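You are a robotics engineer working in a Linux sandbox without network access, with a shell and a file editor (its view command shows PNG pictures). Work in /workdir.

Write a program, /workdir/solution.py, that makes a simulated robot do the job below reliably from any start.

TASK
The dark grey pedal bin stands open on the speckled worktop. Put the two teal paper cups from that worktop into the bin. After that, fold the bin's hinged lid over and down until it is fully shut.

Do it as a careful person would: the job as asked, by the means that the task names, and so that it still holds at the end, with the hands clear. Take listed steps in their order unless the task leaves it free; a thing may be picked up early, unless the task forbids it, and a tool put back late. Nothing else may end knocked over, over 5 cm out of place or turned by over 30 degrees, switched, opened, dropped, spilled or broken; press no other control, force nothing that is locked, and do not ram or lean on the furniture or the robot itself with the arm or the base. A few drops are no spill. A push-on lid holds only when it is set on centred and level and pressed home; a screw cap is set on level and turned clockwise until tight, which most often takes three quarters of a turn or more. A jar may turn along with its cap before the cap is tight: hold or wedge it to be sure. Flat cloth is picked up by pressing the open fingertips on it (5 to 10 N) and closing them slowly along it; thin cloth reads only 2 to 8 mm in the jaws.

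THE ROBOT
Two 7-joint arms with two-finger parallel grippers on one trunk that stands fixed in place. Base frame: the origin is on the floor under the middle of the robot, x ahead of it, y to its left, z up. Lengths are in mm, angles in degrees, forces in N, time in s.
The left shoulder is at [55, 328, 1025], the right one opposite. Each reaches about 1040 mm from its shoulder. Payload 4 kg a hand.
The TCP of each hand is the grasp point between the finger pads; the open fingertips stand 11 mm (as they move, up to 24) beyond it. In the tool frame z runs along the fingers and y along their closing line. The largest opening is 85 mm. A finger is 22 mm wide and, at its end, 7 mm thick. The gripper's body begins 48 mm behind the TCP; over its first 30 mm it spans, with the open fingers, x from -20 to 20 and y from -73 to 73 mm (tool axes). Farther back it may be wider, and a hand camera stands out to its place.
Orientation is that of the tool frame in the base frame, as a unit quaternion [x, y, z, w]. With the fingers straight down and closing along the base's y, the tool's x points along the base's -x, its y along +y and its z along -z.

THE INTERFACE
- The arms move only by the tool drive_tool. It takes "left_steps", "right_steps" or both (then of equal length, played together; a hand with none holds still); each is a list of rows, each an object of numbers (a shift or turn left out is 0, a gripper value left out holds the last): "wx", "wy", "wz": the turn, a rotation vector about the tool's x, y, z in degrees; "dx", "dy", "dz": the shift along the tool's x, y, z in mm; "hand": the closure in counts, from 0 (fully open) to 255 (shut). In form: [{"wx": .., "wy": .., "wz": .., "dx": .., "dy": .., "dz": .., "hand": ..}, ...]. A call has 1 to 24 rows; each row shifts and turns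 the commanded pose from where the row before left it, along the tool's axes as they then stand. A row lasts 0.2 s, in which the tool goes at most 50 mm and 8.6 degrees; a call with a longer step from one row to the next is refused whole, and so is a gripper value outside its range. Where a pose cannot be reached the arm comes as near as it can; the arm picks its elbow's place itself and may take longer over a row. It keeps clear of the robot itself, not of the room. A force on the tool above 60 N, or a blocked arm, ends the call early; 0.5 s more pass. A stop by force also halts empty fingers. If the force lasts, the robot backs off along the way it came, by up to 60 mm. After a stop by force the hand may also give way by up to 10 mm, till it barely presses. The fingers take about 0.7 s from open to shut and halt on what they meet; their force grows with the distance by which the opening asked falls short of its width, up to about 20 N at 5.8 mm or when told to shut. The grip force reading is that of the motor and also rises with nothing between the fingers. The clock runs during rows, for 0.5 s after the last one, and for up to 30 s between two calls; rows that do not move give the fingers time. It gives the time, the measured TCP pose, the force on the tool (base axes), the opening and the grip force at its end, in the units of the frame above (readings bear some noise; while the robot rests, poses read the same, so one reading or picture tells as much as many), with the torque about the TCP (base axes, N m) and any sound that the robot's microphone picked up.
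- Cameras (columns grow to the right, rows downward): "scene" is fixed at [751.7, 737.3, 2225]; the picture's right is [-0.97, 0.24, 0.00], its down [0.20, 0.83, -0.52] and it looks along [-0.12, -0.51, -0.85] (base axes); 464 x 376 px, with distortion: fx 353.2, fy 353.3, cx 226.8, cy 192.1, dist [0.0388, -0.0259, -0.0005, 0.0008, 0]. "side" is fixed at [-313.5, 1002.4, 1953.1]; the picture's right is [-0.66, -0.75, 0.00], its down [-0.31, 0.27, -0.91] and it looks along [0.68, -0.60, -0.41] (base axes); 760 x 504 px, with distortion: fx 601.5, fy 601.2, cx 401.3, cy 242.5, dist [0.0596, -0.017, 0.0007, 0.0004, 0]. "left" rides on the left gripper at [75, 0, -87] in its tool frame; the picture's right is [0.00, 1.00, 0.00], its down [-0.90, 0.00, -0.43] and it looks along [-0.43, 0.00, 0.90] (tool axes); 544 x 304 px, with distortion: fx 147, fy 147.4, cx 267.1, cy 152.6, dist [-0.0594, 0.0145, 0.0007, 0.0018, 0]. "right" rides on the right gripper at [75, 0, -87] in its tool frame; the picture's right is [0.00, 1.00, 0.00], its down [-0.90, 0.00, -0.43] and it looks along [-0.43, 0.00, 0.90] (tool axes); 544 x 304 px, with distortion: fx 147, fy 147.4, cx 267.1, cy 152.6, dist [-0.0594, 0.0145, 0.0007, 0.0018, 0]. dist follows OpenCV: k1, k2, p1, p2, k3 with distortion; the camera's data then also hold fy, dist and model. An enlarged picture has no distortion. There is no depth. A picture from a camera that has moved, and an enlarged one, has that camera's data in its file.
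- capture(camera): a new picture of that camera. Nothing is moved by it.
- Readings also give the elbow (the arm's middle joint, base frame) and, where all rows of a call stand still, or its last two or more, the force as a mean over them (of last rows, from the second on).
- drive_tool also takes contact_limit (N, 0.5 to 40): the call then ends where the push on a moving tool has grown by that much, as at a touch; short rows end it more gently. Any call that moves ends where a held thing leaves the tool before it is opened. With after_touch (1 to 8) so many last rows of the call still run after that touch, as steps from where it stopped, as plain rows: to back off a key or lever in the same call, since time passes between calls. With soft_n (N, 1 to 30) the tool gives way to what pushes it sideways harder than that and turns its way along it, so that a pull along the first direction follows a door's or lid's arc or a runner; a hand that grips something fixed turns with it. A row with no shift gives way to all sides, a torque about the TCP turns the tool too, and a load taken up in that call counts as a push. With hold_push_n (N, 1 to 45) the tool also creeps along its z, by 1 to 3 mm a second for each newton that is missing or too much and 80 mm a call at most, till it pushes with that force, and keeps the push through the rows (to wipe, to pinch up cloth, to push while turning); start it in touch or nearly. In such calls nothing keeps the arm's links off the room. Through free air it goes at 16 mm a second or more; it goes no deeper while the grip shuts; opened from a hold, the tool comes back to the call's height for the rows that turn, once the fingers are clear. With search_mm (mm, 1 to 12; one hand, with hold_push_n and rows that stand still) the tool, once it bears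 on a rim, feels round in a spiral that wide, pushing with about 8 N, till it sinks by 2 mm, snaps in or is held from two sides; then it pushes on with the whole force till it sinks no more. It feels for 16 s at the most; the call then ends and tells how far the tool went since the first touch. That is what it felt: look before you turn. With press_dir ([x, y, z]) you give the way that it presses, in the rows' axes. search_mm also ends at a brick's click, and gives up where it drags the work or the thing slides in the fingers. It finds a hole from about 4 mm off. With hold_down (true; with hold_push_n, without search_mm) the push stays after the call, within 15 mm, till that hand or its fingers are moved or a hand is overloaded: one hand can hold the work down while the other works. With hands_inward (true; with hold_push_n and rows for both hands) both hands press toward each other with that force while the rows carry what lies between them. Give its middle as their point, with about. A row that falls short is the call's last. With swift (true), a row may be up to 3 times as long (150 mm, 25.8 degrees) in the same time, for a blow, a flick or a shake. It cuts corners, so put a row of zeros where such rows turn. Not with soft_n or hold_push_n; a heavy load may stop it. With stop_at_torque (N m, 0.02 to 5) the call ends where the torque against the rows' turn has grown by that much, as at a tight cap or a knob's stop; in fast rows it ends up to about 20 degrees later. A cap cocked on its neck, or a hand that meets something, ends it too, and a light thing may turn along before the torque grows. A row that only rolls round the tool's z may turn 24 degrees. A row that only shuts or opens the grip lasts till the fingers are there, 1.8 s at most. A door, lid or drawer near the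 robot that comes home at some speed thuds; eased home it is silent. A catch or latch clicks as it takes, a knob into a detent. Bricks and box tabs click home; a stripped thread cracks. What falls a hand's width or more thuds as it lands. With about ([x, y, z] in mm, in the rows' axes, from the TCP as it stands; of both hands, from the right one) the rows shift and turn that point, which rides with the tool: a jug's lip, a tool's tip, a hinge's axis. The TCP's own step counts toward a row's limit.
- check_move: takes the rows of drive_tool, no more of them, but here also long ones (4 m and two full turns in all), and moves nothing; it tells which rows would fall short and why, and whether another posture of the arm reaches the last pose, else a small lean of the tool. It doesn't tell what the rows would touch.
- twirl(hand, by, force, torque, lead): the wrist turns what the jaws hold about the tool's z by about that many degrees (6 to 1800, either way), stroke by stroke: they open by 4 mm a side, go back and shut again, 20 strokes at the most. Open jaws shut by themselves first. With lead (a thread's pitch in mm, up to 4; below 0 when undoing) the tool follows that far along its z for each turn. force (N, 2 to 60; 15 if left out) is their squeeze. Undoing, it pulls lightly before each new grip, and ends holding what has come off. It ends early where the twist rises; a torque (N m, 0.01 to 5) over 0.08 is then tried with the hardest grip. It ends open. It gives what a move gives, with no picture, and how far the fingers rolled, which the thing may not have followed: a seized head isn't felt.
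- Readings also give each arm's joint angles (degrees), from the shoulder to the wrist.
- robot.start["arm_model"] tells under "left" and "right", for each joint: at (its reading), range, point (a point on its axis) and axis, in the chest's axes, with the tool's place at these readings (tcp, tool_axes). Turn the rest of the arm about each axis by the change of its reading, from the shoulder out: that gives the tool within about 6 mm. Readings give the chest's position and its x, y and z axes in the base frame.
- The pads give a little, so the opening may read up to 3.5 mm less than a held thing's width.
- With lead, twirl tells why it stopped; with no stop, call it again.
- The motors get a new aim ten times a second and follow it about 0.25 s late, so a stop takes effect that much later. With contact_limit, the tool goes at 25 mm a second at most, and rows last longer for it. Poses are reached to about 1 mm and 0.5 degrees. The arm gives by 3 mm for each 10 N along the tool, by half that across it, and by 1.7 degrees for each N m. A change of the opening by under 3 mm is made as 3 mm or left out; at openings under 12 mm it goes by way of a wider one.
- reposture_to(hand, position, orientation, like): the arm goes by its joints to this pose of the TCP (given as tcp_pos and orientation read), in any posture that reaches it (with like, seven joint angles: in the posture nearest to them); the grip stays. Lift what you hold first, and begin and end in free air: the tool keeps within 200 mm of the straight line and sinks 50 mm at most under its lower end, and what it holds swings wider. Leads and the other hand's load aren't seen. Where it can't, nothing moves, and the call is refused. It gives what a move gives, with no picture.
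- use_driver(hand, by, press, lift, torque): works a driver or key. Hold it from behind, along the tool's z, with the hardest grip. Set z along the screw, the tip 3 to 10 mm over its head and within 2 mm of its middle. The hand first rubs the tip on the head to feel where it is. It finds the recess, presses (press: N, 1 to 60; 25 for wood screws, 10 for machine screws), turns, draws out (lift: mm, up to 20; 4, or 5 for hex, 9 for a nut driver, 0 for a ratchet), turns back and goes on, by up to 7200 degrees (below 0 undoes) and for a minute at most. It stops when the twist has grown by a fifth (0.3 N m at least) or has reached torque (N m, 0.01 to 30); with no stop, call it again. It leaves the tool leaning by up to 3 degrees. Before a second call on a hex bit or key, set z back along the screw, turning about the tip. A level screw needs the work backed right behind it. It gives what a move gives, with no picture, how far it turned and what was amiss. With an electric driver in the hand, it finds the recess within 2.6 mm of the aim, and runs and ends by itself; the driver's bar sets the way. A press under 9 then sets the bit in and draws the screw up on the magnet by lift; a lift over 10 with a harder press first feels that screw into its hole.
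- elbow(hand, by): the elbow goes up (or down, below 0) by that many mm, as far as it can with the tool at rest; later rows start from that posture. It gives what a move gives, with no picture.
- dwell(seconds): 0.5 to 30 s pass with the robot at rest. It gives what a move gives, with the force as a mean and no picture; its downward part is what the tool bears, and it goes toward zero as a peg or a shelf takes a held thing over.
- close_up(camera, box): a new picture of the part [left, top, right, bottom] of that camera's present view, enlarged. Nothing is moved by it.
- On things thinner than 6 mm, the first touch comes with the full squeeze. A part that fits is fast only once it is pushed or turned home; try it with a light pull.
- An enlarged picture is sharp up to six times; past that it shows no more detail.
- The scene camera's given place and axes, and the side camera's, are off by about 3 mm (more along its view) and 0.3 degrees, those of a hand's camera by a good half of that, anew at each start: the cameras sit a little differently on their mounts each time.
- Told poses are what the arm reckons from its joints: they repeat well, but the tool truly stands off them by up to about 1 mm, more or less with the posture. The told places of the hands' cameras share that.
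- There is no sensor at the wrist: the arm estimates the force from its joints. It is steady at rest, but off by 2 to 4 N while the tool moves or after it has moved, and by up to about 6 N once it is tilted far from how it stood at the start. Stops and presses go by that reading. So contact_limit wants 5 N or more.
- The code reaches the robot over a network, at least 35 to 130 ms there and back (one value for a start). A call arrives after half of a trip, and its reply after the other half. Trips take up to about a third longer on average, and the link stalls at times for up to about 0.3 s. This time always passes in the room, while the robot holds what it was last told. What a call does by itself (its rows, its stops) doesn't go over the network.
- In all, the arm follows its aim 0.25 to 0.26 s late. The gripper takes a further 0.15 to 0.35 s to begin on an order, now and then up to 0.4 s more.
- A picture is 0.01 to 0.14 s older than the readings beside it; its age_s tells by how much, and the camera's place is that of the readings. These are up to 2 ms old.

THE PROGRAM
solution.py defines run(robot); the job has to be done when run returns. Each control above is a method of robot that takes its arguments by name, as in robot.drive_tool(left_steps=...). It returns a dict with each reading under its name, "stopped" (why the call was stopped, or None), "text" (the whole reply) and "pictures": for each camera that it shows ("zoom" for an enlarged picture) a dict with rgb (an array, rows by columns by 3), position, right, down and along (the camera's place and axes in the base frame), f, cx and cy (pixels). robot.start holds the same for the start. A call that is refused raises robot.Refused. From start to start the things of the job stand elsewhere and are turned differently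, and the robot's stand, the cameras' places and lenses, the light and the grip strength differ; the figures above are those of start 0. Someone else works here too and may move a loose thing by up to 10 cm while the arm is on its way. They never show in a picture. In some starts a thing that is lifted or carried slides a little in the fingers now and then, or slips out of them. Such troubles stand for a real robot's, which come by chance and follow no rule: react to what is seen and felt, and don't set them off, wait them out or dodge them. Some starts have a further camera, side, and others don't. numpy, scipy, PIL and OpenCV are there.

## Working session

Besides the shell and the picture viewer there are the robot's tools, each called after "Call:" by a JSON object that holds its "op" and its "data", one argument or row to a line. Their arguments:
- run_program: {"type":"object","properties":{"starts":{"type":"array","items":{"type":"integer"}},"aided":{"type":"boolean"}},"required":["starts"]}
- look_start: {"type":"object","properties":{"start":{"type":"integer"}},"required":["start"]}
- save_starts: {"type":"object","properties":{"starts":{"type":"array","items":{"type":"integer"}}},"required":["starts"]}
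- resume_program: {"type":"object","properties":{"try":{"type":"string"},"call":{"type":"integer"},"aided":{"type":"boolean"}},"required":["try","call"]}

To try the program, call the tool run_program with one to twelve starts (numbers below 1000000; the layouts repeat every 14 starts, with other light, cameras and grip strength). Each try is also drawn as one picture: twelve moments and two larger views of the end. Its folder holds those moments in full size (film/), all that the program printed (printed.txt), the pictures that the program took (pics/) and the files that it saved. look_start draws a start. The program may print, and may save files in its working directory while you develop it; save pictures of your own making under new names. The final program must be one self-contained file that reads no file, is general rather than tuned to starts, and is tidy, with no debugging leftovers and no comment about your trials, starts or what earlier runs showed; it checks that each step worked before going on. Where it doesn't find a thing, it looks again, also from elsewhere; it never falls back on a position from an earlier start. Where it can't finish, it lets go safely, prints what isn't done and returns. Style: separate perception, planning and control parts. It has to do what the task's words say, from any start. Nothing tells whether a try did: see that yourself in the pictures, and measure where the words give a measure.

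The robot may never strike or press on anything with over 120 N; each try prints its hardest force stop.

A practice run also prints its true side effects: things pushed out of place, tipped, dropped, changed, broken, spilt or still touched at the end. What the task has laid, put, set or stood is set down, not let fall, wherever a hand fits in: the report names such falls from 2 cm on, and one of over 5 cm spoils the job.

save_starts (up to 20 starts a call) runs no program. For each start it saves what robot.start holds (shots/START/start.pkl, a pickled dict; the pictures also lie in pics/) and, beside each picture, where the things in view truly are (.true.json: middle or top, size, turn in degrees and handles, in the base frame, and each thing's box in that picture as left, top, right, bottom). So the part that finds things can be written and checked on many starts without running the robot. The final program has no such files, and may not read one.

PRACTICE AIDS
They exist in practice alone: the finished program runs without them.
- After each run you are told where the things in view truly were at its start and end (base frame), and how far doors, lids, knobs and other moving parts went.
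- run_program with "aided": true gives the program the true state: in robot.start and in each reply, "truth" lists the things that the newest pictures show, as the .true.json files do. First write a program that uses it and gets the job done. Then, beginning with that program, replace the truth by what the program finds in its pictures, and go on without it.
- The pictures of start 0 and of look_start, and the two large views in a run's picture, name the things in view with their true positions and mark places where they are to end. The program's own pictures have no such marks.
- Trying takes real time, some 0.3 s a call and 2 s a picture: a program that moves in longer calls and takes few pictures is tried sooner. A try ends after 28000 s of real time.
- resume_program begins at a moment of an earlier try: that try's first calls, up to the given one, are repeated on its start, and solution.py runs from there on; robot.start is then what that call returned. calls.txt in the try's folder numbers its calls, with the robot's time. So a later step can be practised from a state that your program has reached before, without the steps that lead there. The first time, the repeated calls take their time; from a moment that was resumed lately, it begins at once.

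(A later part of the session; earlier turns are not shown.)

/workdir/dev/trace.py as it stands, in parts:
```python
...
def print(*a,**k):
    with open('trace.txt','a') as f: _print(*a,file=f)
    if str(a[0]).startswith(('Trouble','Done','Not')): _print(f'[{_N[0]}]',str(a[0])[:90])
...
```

Call:
{"op": "run_program", "data": {
  "starts": [8407,8408,8409,8410,8411,8412,8413]
}}

```text
start 8407: the program ran to its end; ended at 405 s after 225 calls; force stops 0; side effects: none; picture: runs/080_start8407/film.png
truly, at the start (base frame, mm): spare paper cup middle [665.0, 331.0, 949.0], turned -64.0 degrees; pedal bin middle [643.0, -186.0, 1082.0], turned 5.0 degrees; spare paper cup middle [936.0, 306.0, 949.0], turned 71.0 degrees; pedal bin lid middle [631.0, -39.0, 1384.0], turned to 94.0 degrees (shut 0.0, open 94.0); pedal middle [655.0, -335.0, 949.0], turned to -0.0 degrees (shut 0.0, open 6.0)
truly, at the end (base frame, mm): spare paper cup middle [606.0, -125.0, 964.0], turned -145.0 degrees; pedal bin middle [643.0, -186.0, 1082.0], turned 5.0 degrees; spare paper cup middle [662.0, -196.0, 973.0], turned -15.0 degrees; pedal bin lid middle [643.0, -187.0, 1273.0], turned to -0.0 degrees (shut 0.0, open 94.0)
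truly, parts that move: pedal bin lid turns from 0 (shut) to 94 (open) degrees: 94 at the start, -0 to 94 on the way, -0 at the end; pedal turns from 0 (shut) to 6 (open) degrees: -0 at the start, -0 to -0 on the way, -0 at the end; top right studio unit drawer slides from 0 (shut) to 475 (open) mm: 0 at the start, 0 to 0 on the way, 0 at the end; second right studio unit drawer slides from 0 (shut) to 475 (open) mm: 0 at the start, 0 to 0 on the way, 0 at the end
Done: both cups are in the bin and its lid is shut.

start 8408: the program ran to its end; ended at 469 s after 271 calls; force stops 0; side effects: none; picture: runs/080_start8408/film.png
truly, at the start (base frame, mm): spare paper cup middle [838.0, 302.0, 949.0], turned -82.0 degrees; pedal bin middle [671.0, -275.0, 1082.0], turned -168.0 degrees; spare paper cup middle [665.0, 345.0, 949.0], turned 158.0 degrees; pedal bin lid middle [702.0, -420.0, 1384.0], turned to 94.0 degrees (shut 0.0, open 94.0); pedal middle [640.0, -128.0, 949.0], turned to -0.0 degrees (shut 0.0, open 6.0)
truly, at the end (base frame, mm): spare paper cup middle [700.0, -244.0, 973.0], turned -73.0 degrees; pedal bin middle [671.0, -275.0, 1082.0], turned -168.0 degrees; spare paper cup middle [656.0, -326.0, 964.0], turned 160.0 degrees; pedal bin lid middle [671.0, -274.0, 1273.0], turned to -0.0 degrees (shut 0.0, open 94.0)
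truly, parts that move: pedal bin lid turns from 0 (shut) to 94 (open) degrees: 94 at the start, -0 to 94 on the way, -0 at the end; pedal turns from 0 (shut) to 6 (open) degrees: -0 at the start, -0 to -0 on the way, -0 at the end; top right studio unit drawer slides from 0 (shut) to 475 (open) mm: 0 at the start, 0 to 0 on the way, 0 at the end; second right studio unit drawer slides from 0 (shut) to 475 (open) mm: 0 at the start, 0 to 0 on the way, 0 at the end
Trouble: the cup is no longer as it was.
Done: both cups are in the bin and its lid is shut.

start 8409: the program ran to its end; ended at 340 s after 195 calls; force stops 0; side effects: none; picture: runs/080_start8409/film.png
truly, at the start (base frame, mm): spare paper cup middle [649.0, 667.0, 949.0], turned -117.0 degrees; pedal bin middle [680.0, 130.0, 1082.0], turned -11.0 degrees; spare paper cup middle [653.0, 433.0, 949.0], turned 78.0 degrees; pedal bin lid middle [707.0, 275.0, 1384.0], turned to 94.0 degrees (shut 0.0, open 94.0)
truly, at the end (base frame, mm): spare paper cup middle [714.0, 169.0, 973.0], turned -135.0 degrees; pedal bin middle [680.0, 130.0, 1082.0], turned -11.0 degrees; spare paper cup middle [647.0, 107.0, 973.0], turned 30.0 degrees; pedal bin lid middle [680.0, 129.0, 1273.0], turned to -0.0 degrees (shut 0.0, open 94.0)
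truly, parts that move: pedal bin lid turns from 0 (shut) to 94 (open) degrees: 94 at the start, -0 to 94 on the way, -0 at the end; pedal turns from 0 (shut) to 6 (open) degrees: -0 at the start, -0 to -0 on the way, -0 at the end; top right studio unit drawer slides from 0 (shut) to 475 (open) mm: 0 at the start, 0 to 0 on the way, 0 at the end; second right studio unit drawer slides from 0 (shut) to 475 (open) mm: 0 at the start, 0 to 0 on the way, 0 at the end
Trouble: the cup is no longer as it was.
Done: both cups are in the bin and its lid is shut.

start 8410: the program ran to its end; ended at 307 s after 181 calls; force stops 0; side effects: none; picture: runs/080_start8410/film.png
truly, at the start (base frame, mm): spare paper cup middle [786.0, 239.0, 949.0], turned 68.0 degrees; pedal bin middle [683.0, -197.0, 1082.0], turned -147.0 degrees; spare paper cup middle [778.0, 73.0, 949.0], turned 48.0 degrees; pedal bin lid middle [764.0, -321.0, 1384.0], turned to 94.0 degrees (shut 0.0, open 94.0); pedal middle [601.0, -71.0, 949.0], turned to -0.0 degrees (shut 0.0, open 6.0)
truly, at the end (base frame, mm): spare paper cup middle [666.0, -242.0, 964.0], turned 154.0 degrees; pedal bin middle [683.0, -197.0, 1082.0], turned -147.0 degrees; spare paper cup middle [687.0, -155.0, 973.0], turned 78.0 degrees; pedal bin lid middle [682.0, -196.0, 1273.0], turned to -0.0 degrees (shut 0.0, open 94.0)
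truly, parts that move: pedal bin lid turns from 0 (shut) to 94 (open) degrees: 94 at the start, -0 to 94 on the way, -0 at the end; pedal turns from 0 (shut) to 6 (open) degrees: -0 at the start, -0 to -0 on the way, -0 at the end; top right studio unit drawer slides from 0 (shut) to 475 (open) mm: 0 at the start, 0 to 0 on the way, 0 at the end; second right studio unit drawer slides from 0 (shut) to 475 (open) mm: 0 at the start, 0 to 0 on the way, 0 at the end
Done: both cups are in the bin and its lid is shut.

start 8411: the program ran to its end; ended at 408 s after 243 calls; force stops 0; side effects: none; picture: runs/080_start8411/film.png
truly, at the start (base frame, mm): spare paper cup middle [845.0, 292.0, 949.0], turned -80.0 degrees; pedal bin middle [673.0, -117.0, 1082.0], turned 0.0 degrees; spare paper cup middle [817.0, 127.0, 949.0], turned -1.0 degrees; pedal bin lid middle [672.0, 31.0, 1384.0], turned to 94.0 degrees (shut 0.0, open 94.0); pedal middle [674.0, -267.0, 949.0], turned to -0.0 degrees (shut 0.0, open 6.0)
truly, at the end (base frame, mm): spare paper cup middle [704.0, -144.0, 973.0], turned -165.0 degrees; pedal bin middle [673.0, -117.0, 1082.0], turned 0.0 degrees; spare paper cup middle [641.0, -78.0, 964.0], turned 11.0 degrees; pedal bin lid middle [673.0, -118.0, 1273.0], turned to -0.0 degrees (shut 0.0, open 94.0)
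truly, parts that move: pedal bin lid turns from 0 (shut) to 94 (open) degrees: 94 at the start, -0 to 94 on the way, -0 at the end; pedal turns from 0 (shut) to 6 (open) degrees: -0 at the start, -0 to -0 on the way, -0 at the end; top right studio unit drawer slides from 0 (shut) to 475 (open) mm: 0 at the start, 0 to 0 on the way, 0 at the end; second right studio unit drawer slides from 0 (shut) to 475 (open) mm: 0 at the start, 0 to 0 on the way, 0 at the end
Trouble: the cup is no longer as it was.
Done: both cups are in the bin and its lid is shut.

start 8412: the program ran to its end; ended at 370 s after 206 calls; force stops 0; side effects: none; picture: runs/080_start8412/film.png
truly, at the start (base frame, mm): spare paper cup middle [452.0, 155.0, 949.0], turned 89.0 degrees; pedal bin middle [604.0, -316.0, 1082.0], turned -91.0 degrees; spare paper cup middle [563.0, 59.0, 949.0], turned -117.0 degrees; pedal bin lid middle [752.0, -320.0, 1384.0], turned to 94.0 degrees (shut 0.0, open 94.0); pedal middle [454.0, -312.0, 949.0], turned to -0.0 degrees (shut 0.0, open 6.0)
truly, at the end (base frame, mm): spare paper cup middle [616.0, -353.0, 973.0], turned -3.0 degrees; pedal bin middle [604.0, -316.0, 1082.0], turned -91.0 degrees; spare paper cup middle [582.0, -254.0, 973.0], turned -129.0 degrees; pedal bin lid middle [603.0, -316.0, 1273.0], turned to -0.0 degrees (shut 0.0, open 94.0)
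truly, parts that move: pedal bin lid turns from 0 (shut) to 94 (open) degrees: 94 at the start, -0 to 94 on the way, -0 at the end; pedal turns from 0 (shut) to 6 (open) degrees: -0 at the start, -0 to -0 on the way, -0 at the end; top right studio unit drawer slides from 0 (shut) to 475 (open) mm: 0 at the start, 0 to 0 on the way, 0 at the end; second right studio unit drawer slides from 0 (shut) to 475 (open) mm: 0 at the start, 0 to 0 on the way, 0 at the end
Trouble: the cup is no longer as it was.
Done: both cups are in the bin and its lid is shut.

start 8413: the program ran to its end; ended at 319 s after 187 calls; force stops 0; side effects: none; picture: runs/080_start8413/film.png
truly, at the start (base frame, mm): spare paper cup middle [535.0, -212.0, 949.0], turned 61.0 degrees; pedal bin middle [610.0, -542.0, 1082.0], turned 144.0 degrees; spare paper cup middle [828.0, -46.0, 949.0], turned 143.0 degrees; pedal bin lid middle [524.0, -662.0, 1384.0], turned to 94.0 degrees (shut 0.0, open 94.0); pedal middle [697.0, -420.0, 949.0], turned to -0.0 degrees (shut 0.0, open 6.0)
truly, at the end (base frame, mm): spare paper cup middle [607.0, -505.0, 973.0], turned 86.0 degrees; pedal bin middle [610.0, -542.0, 1082.0], turned 144.0 degrees; spare paper cup middle [589.0, -594.0, 973.0], turned 49.0 degrees; pedal bin lid middle [611.0, -541.0, 1273.0], turned to -0.0 degrees (shut 0.0, open 94.0)
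truly, parts that move: pedal bin lid turns from 0 (shut) to 94 (open) degrees: 94 at the start, -0 to 94 on the way, -0 at the end; pedal turns from 0 (shut) to 6 (open) degrees: -0 at the start, -0 to -0 on the way, -0 at the end; top right studio unit drawer slides from 0 (shut) to 475 (open) mm: 0 at the start, 0 to 0 on the way, 0 at the end; second right studio unit drawer slides from 0 (shut) to 475 (open) mm: 0 at the start, 0 to 0 on the way, 0 at the end
Done: both cups are in the bin and its lid is shut.
```

```bash
cd /workdir && cmp solution.py dev/final_079.py && echo same && python - <<'E'
from PIL import Image, ImageDraw
import glob
runs=sorted(glob.glob('runs/079_start84*')+glob.glob('runs/080_start84*'))
print(Image.open(runs[0]+'/film.png').size)
W,H=390,300
m=Image.new('RGB',(W*4,H*4),'white')
for i,r in enumerate(runs):
    im=Image.open(r+'/film.png').convert('RGB').crop((60,600,580,1000)).resize((W,H),Image.LANCZOS)
    ImageDraw.Draw(im).text((4,4),r[-4:],fill=(255,0,0))
    m.paste(im,(W*(i%4),H*(i//4)))
m.save('dev/ends_079.png')
E
for r in runs/079_start84* runs/080_start84*; do echo "$r slips=$(grep -c 'left the tool\|slipped out' $r/printed.txt) moved=$(grep -c 'no longer' $r/printed.txt)"; ls $r | tr '\n' ' '; echo; done; cat dev/calls.py
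```

```text
same
(1280, 1000)
runs/079_start8400 slips=1 moved=1
calls.txt film film.png pics printed.txt solution.py 
runs/079_start8401 slips=0 moved=0
calls.txt film film.png pics printed.txt solution.py 
runs/079_start8402 slips=0 moved=1
calls.txt film film.png pics printed.txt solution.py 
runs/079_start8403 slips=1 moved=0
calls.txt film film.png pics printed.txt solution.py 
runs/079_start8404 slips=0 moved=0
calls.txt film film.png pics printed.txt solution.py 
runs/079_start8405 slips=0 moved=0
calls.txt film film.png pics printed.txt solution.py 
runs/079_start8406 slips=0 moved=0
calls.txt film film.png pics printed.txt solution.py 
runs/080_start8407 slips=0 moved=0
calls.txt film film.png pics printed.txt solution.py 
runs/080_start8408 slips=0 moved=1
calls.txt film film.png pics printed.txt solution.py 
runs/080_start8409 slips=0 moved=1
calls.txt film film.png pics printed.txt solution.py 
runs/080_start8410 slips=0 moved=0
calls.txt film film.png pics printed.txt solution.py 
runs/080_start8411 slips=0 moved=1
calls.txt film film.png pics printed.txt solution.py 
runs/080_start8412 slips=0 moved=1
calls.txt film film.png pics printed.txt solution.py 
runs/080_start8413 slips=0 moved=0
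calls.txt film film.png pics printed.txt solution.py 
import itertools,sys
L=[l.split() for l in open(f'/workdir/runs/{sys.argv[1]}/calls.txt')]
ab={'reposture_to':'R','capture':'c','close_up':'z','drive_tool':'D','dwell':'w','elbow':'E'}
print(' '.join(f"{g[0][0]}{ab[k]}{len(g)}" for k,g in ((k,list(g)) for k,g in itertools.groupby(L,key=lambda l:l[3]))))
```

View /workdir/dev/ends_079.png

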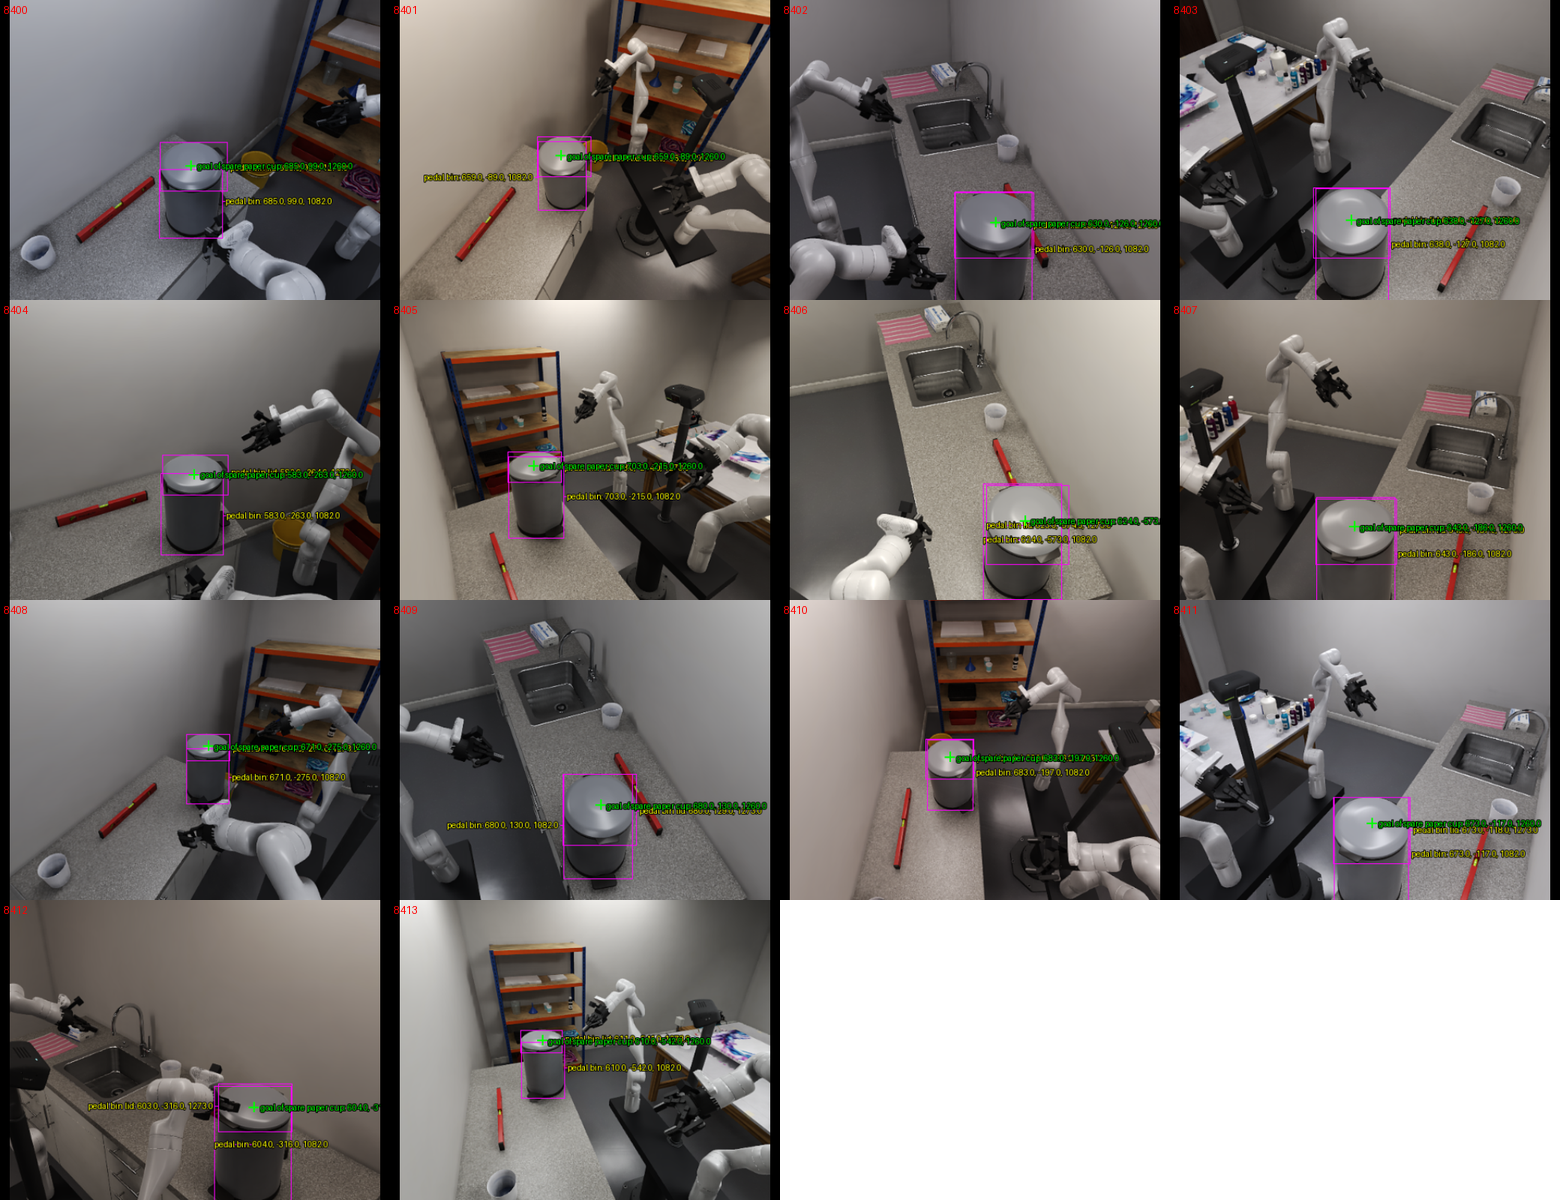

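View /workdir/runs/080_start8412/film.png

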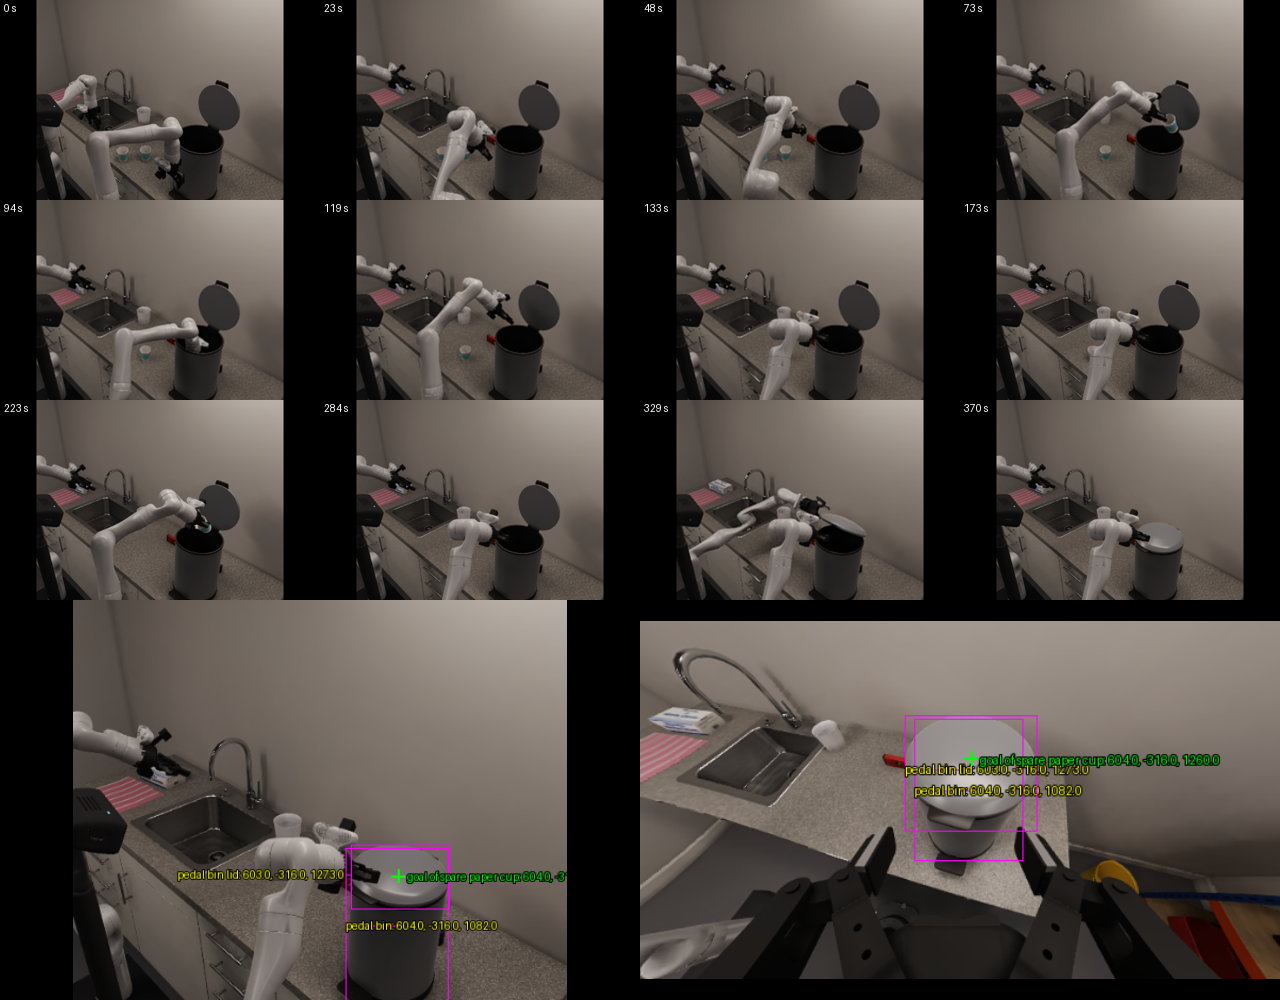

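View /workdir/runs/079_start8400/film.png

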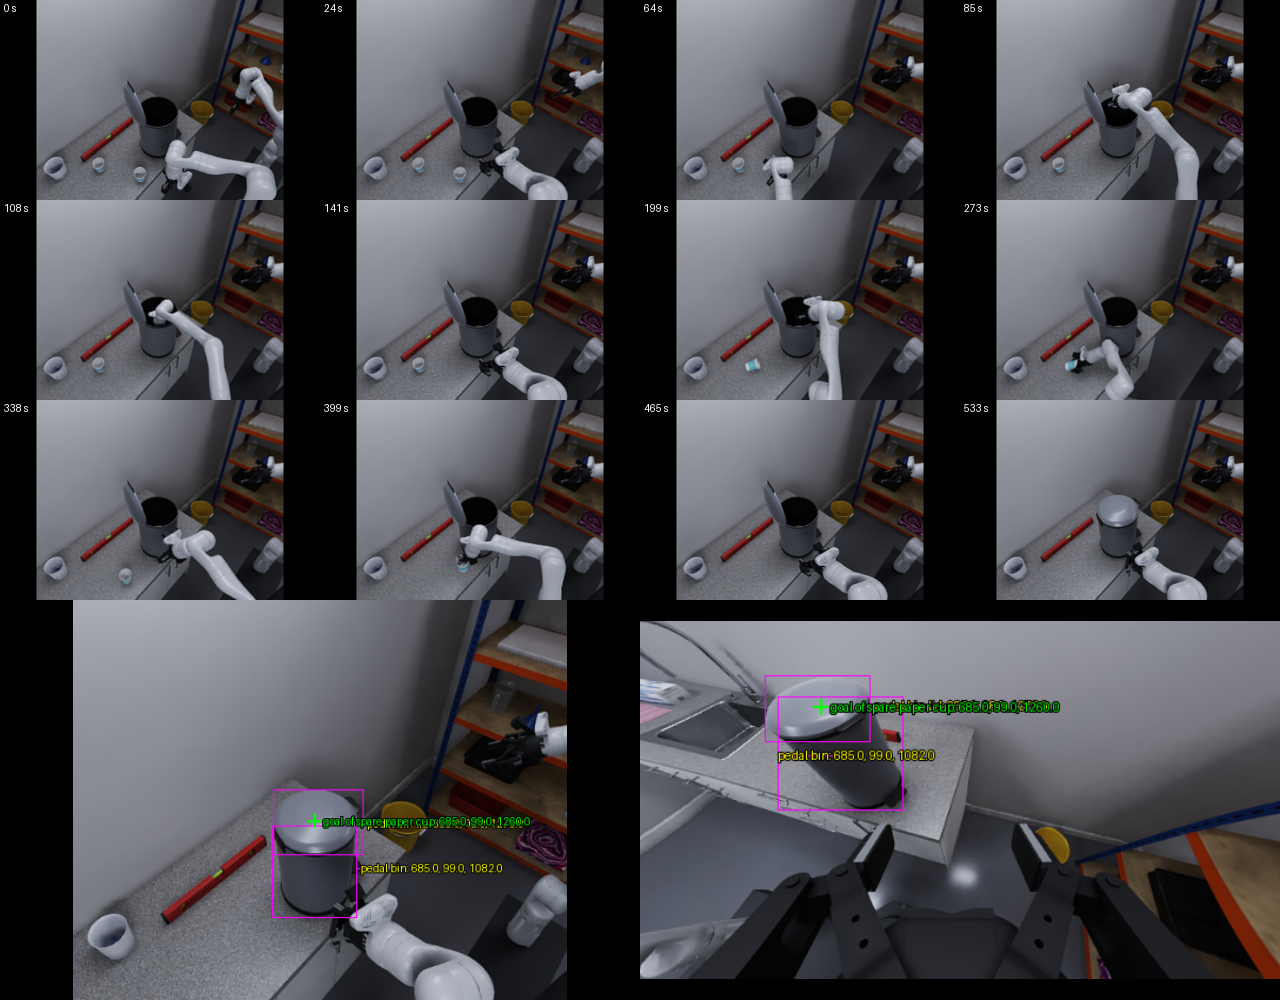

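View /workdir/runs/079_start8403/film.png

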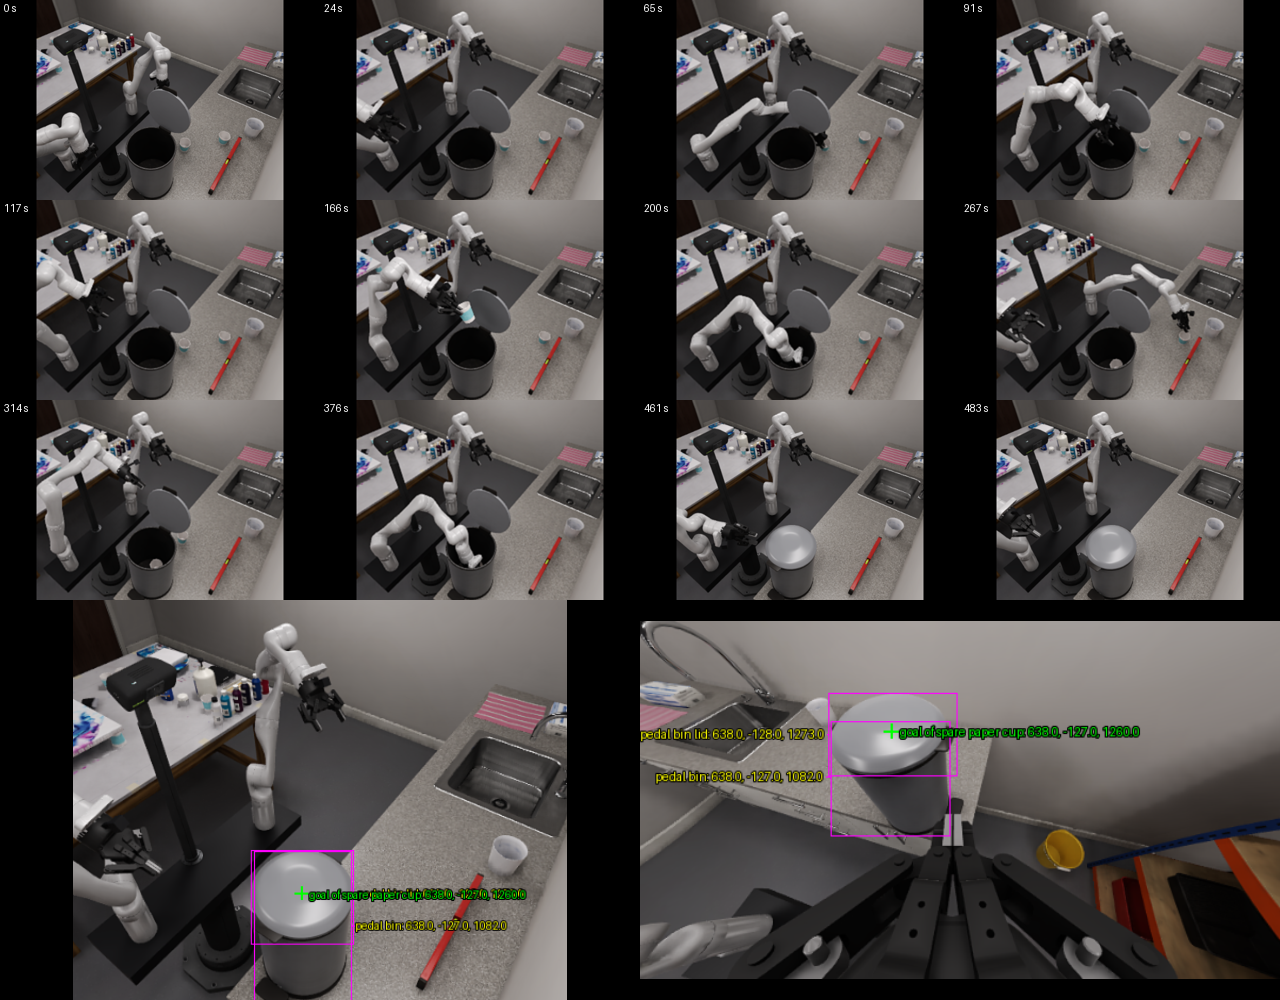

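```bash
cd /workdir && python dev/calls.py 079_start8400; echo; python dev/calls.py 079_start8403; echo; cmp solution.py runs/080_start8413/solution.py && echo identical
```

```text
1R16 17c4 21z9 30R4 34c1 35z1 36D1 37c1 38z1 39D4 43c1 44z1 45R6 51c5 56z1 57R3 60D10 70R2 72c1 73z1 74R4 78c4 82z6 88R5 93c1 94z1 95D1 96c1 97z1 98D4 102c1 103z1 104R1 105D2 107R8 115c1 116z1 117R6 123c4 127z6 133R5 138c1 139z1 140D1 141c1 142z1 143D2 145w1 146D1 147w1 148D1 149w1 150D1 151w1 152D1 153w1 154D1 155w1 156D1 157w2 159D1 160w1 161D1 162w1 163c1 164z1 165R8 173w1 174c1 175z1 176D3 179R4 183c4 187z6 193R4 197c1 198z1 199D1 200c1 201z1 202D1 203R4 207c4 211z6 217R4 221c1 222z1 223D1 224c1 225z1 226D4 230c1 231z1 232R10 242c5 247z1 248R2 250D10 260R2 262c1 263z1 264R4 268c4 272D1 273R4 277E1 278c4 282D4 286c4 290D1 291R4 295D2 297R4 301c4

1R14 15c4 19z8 27R7 34c1 35z1 36D1 37c1 38z1 39D7 46R9 55c1 56z1 57R5 62c4 66z9 75R6 81c1 82z1 83D1 84c1 85z1 86D4 90c1 91z1 92R17 109c5 114z1 115R4 119D10 129R3 132c1 133z1 134R9 143c4 147z5 152R5 157c1 158z1 159D1 160c1 161z1 162D4 166c1 167z1 168R6 174c1 175z1 176D4 180R3 183c4 187z6 193R5 198c1 199z1 200D1 201c1 202z1 203D4 207c1 208z1 209R14 223c5 228z1 229D10 239R3 242c1 243z1 244R10 254c4 258D1 259R2 261c4 265D5 270c4 274D1 275R4 279D2 281R3 284c4

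identical
```

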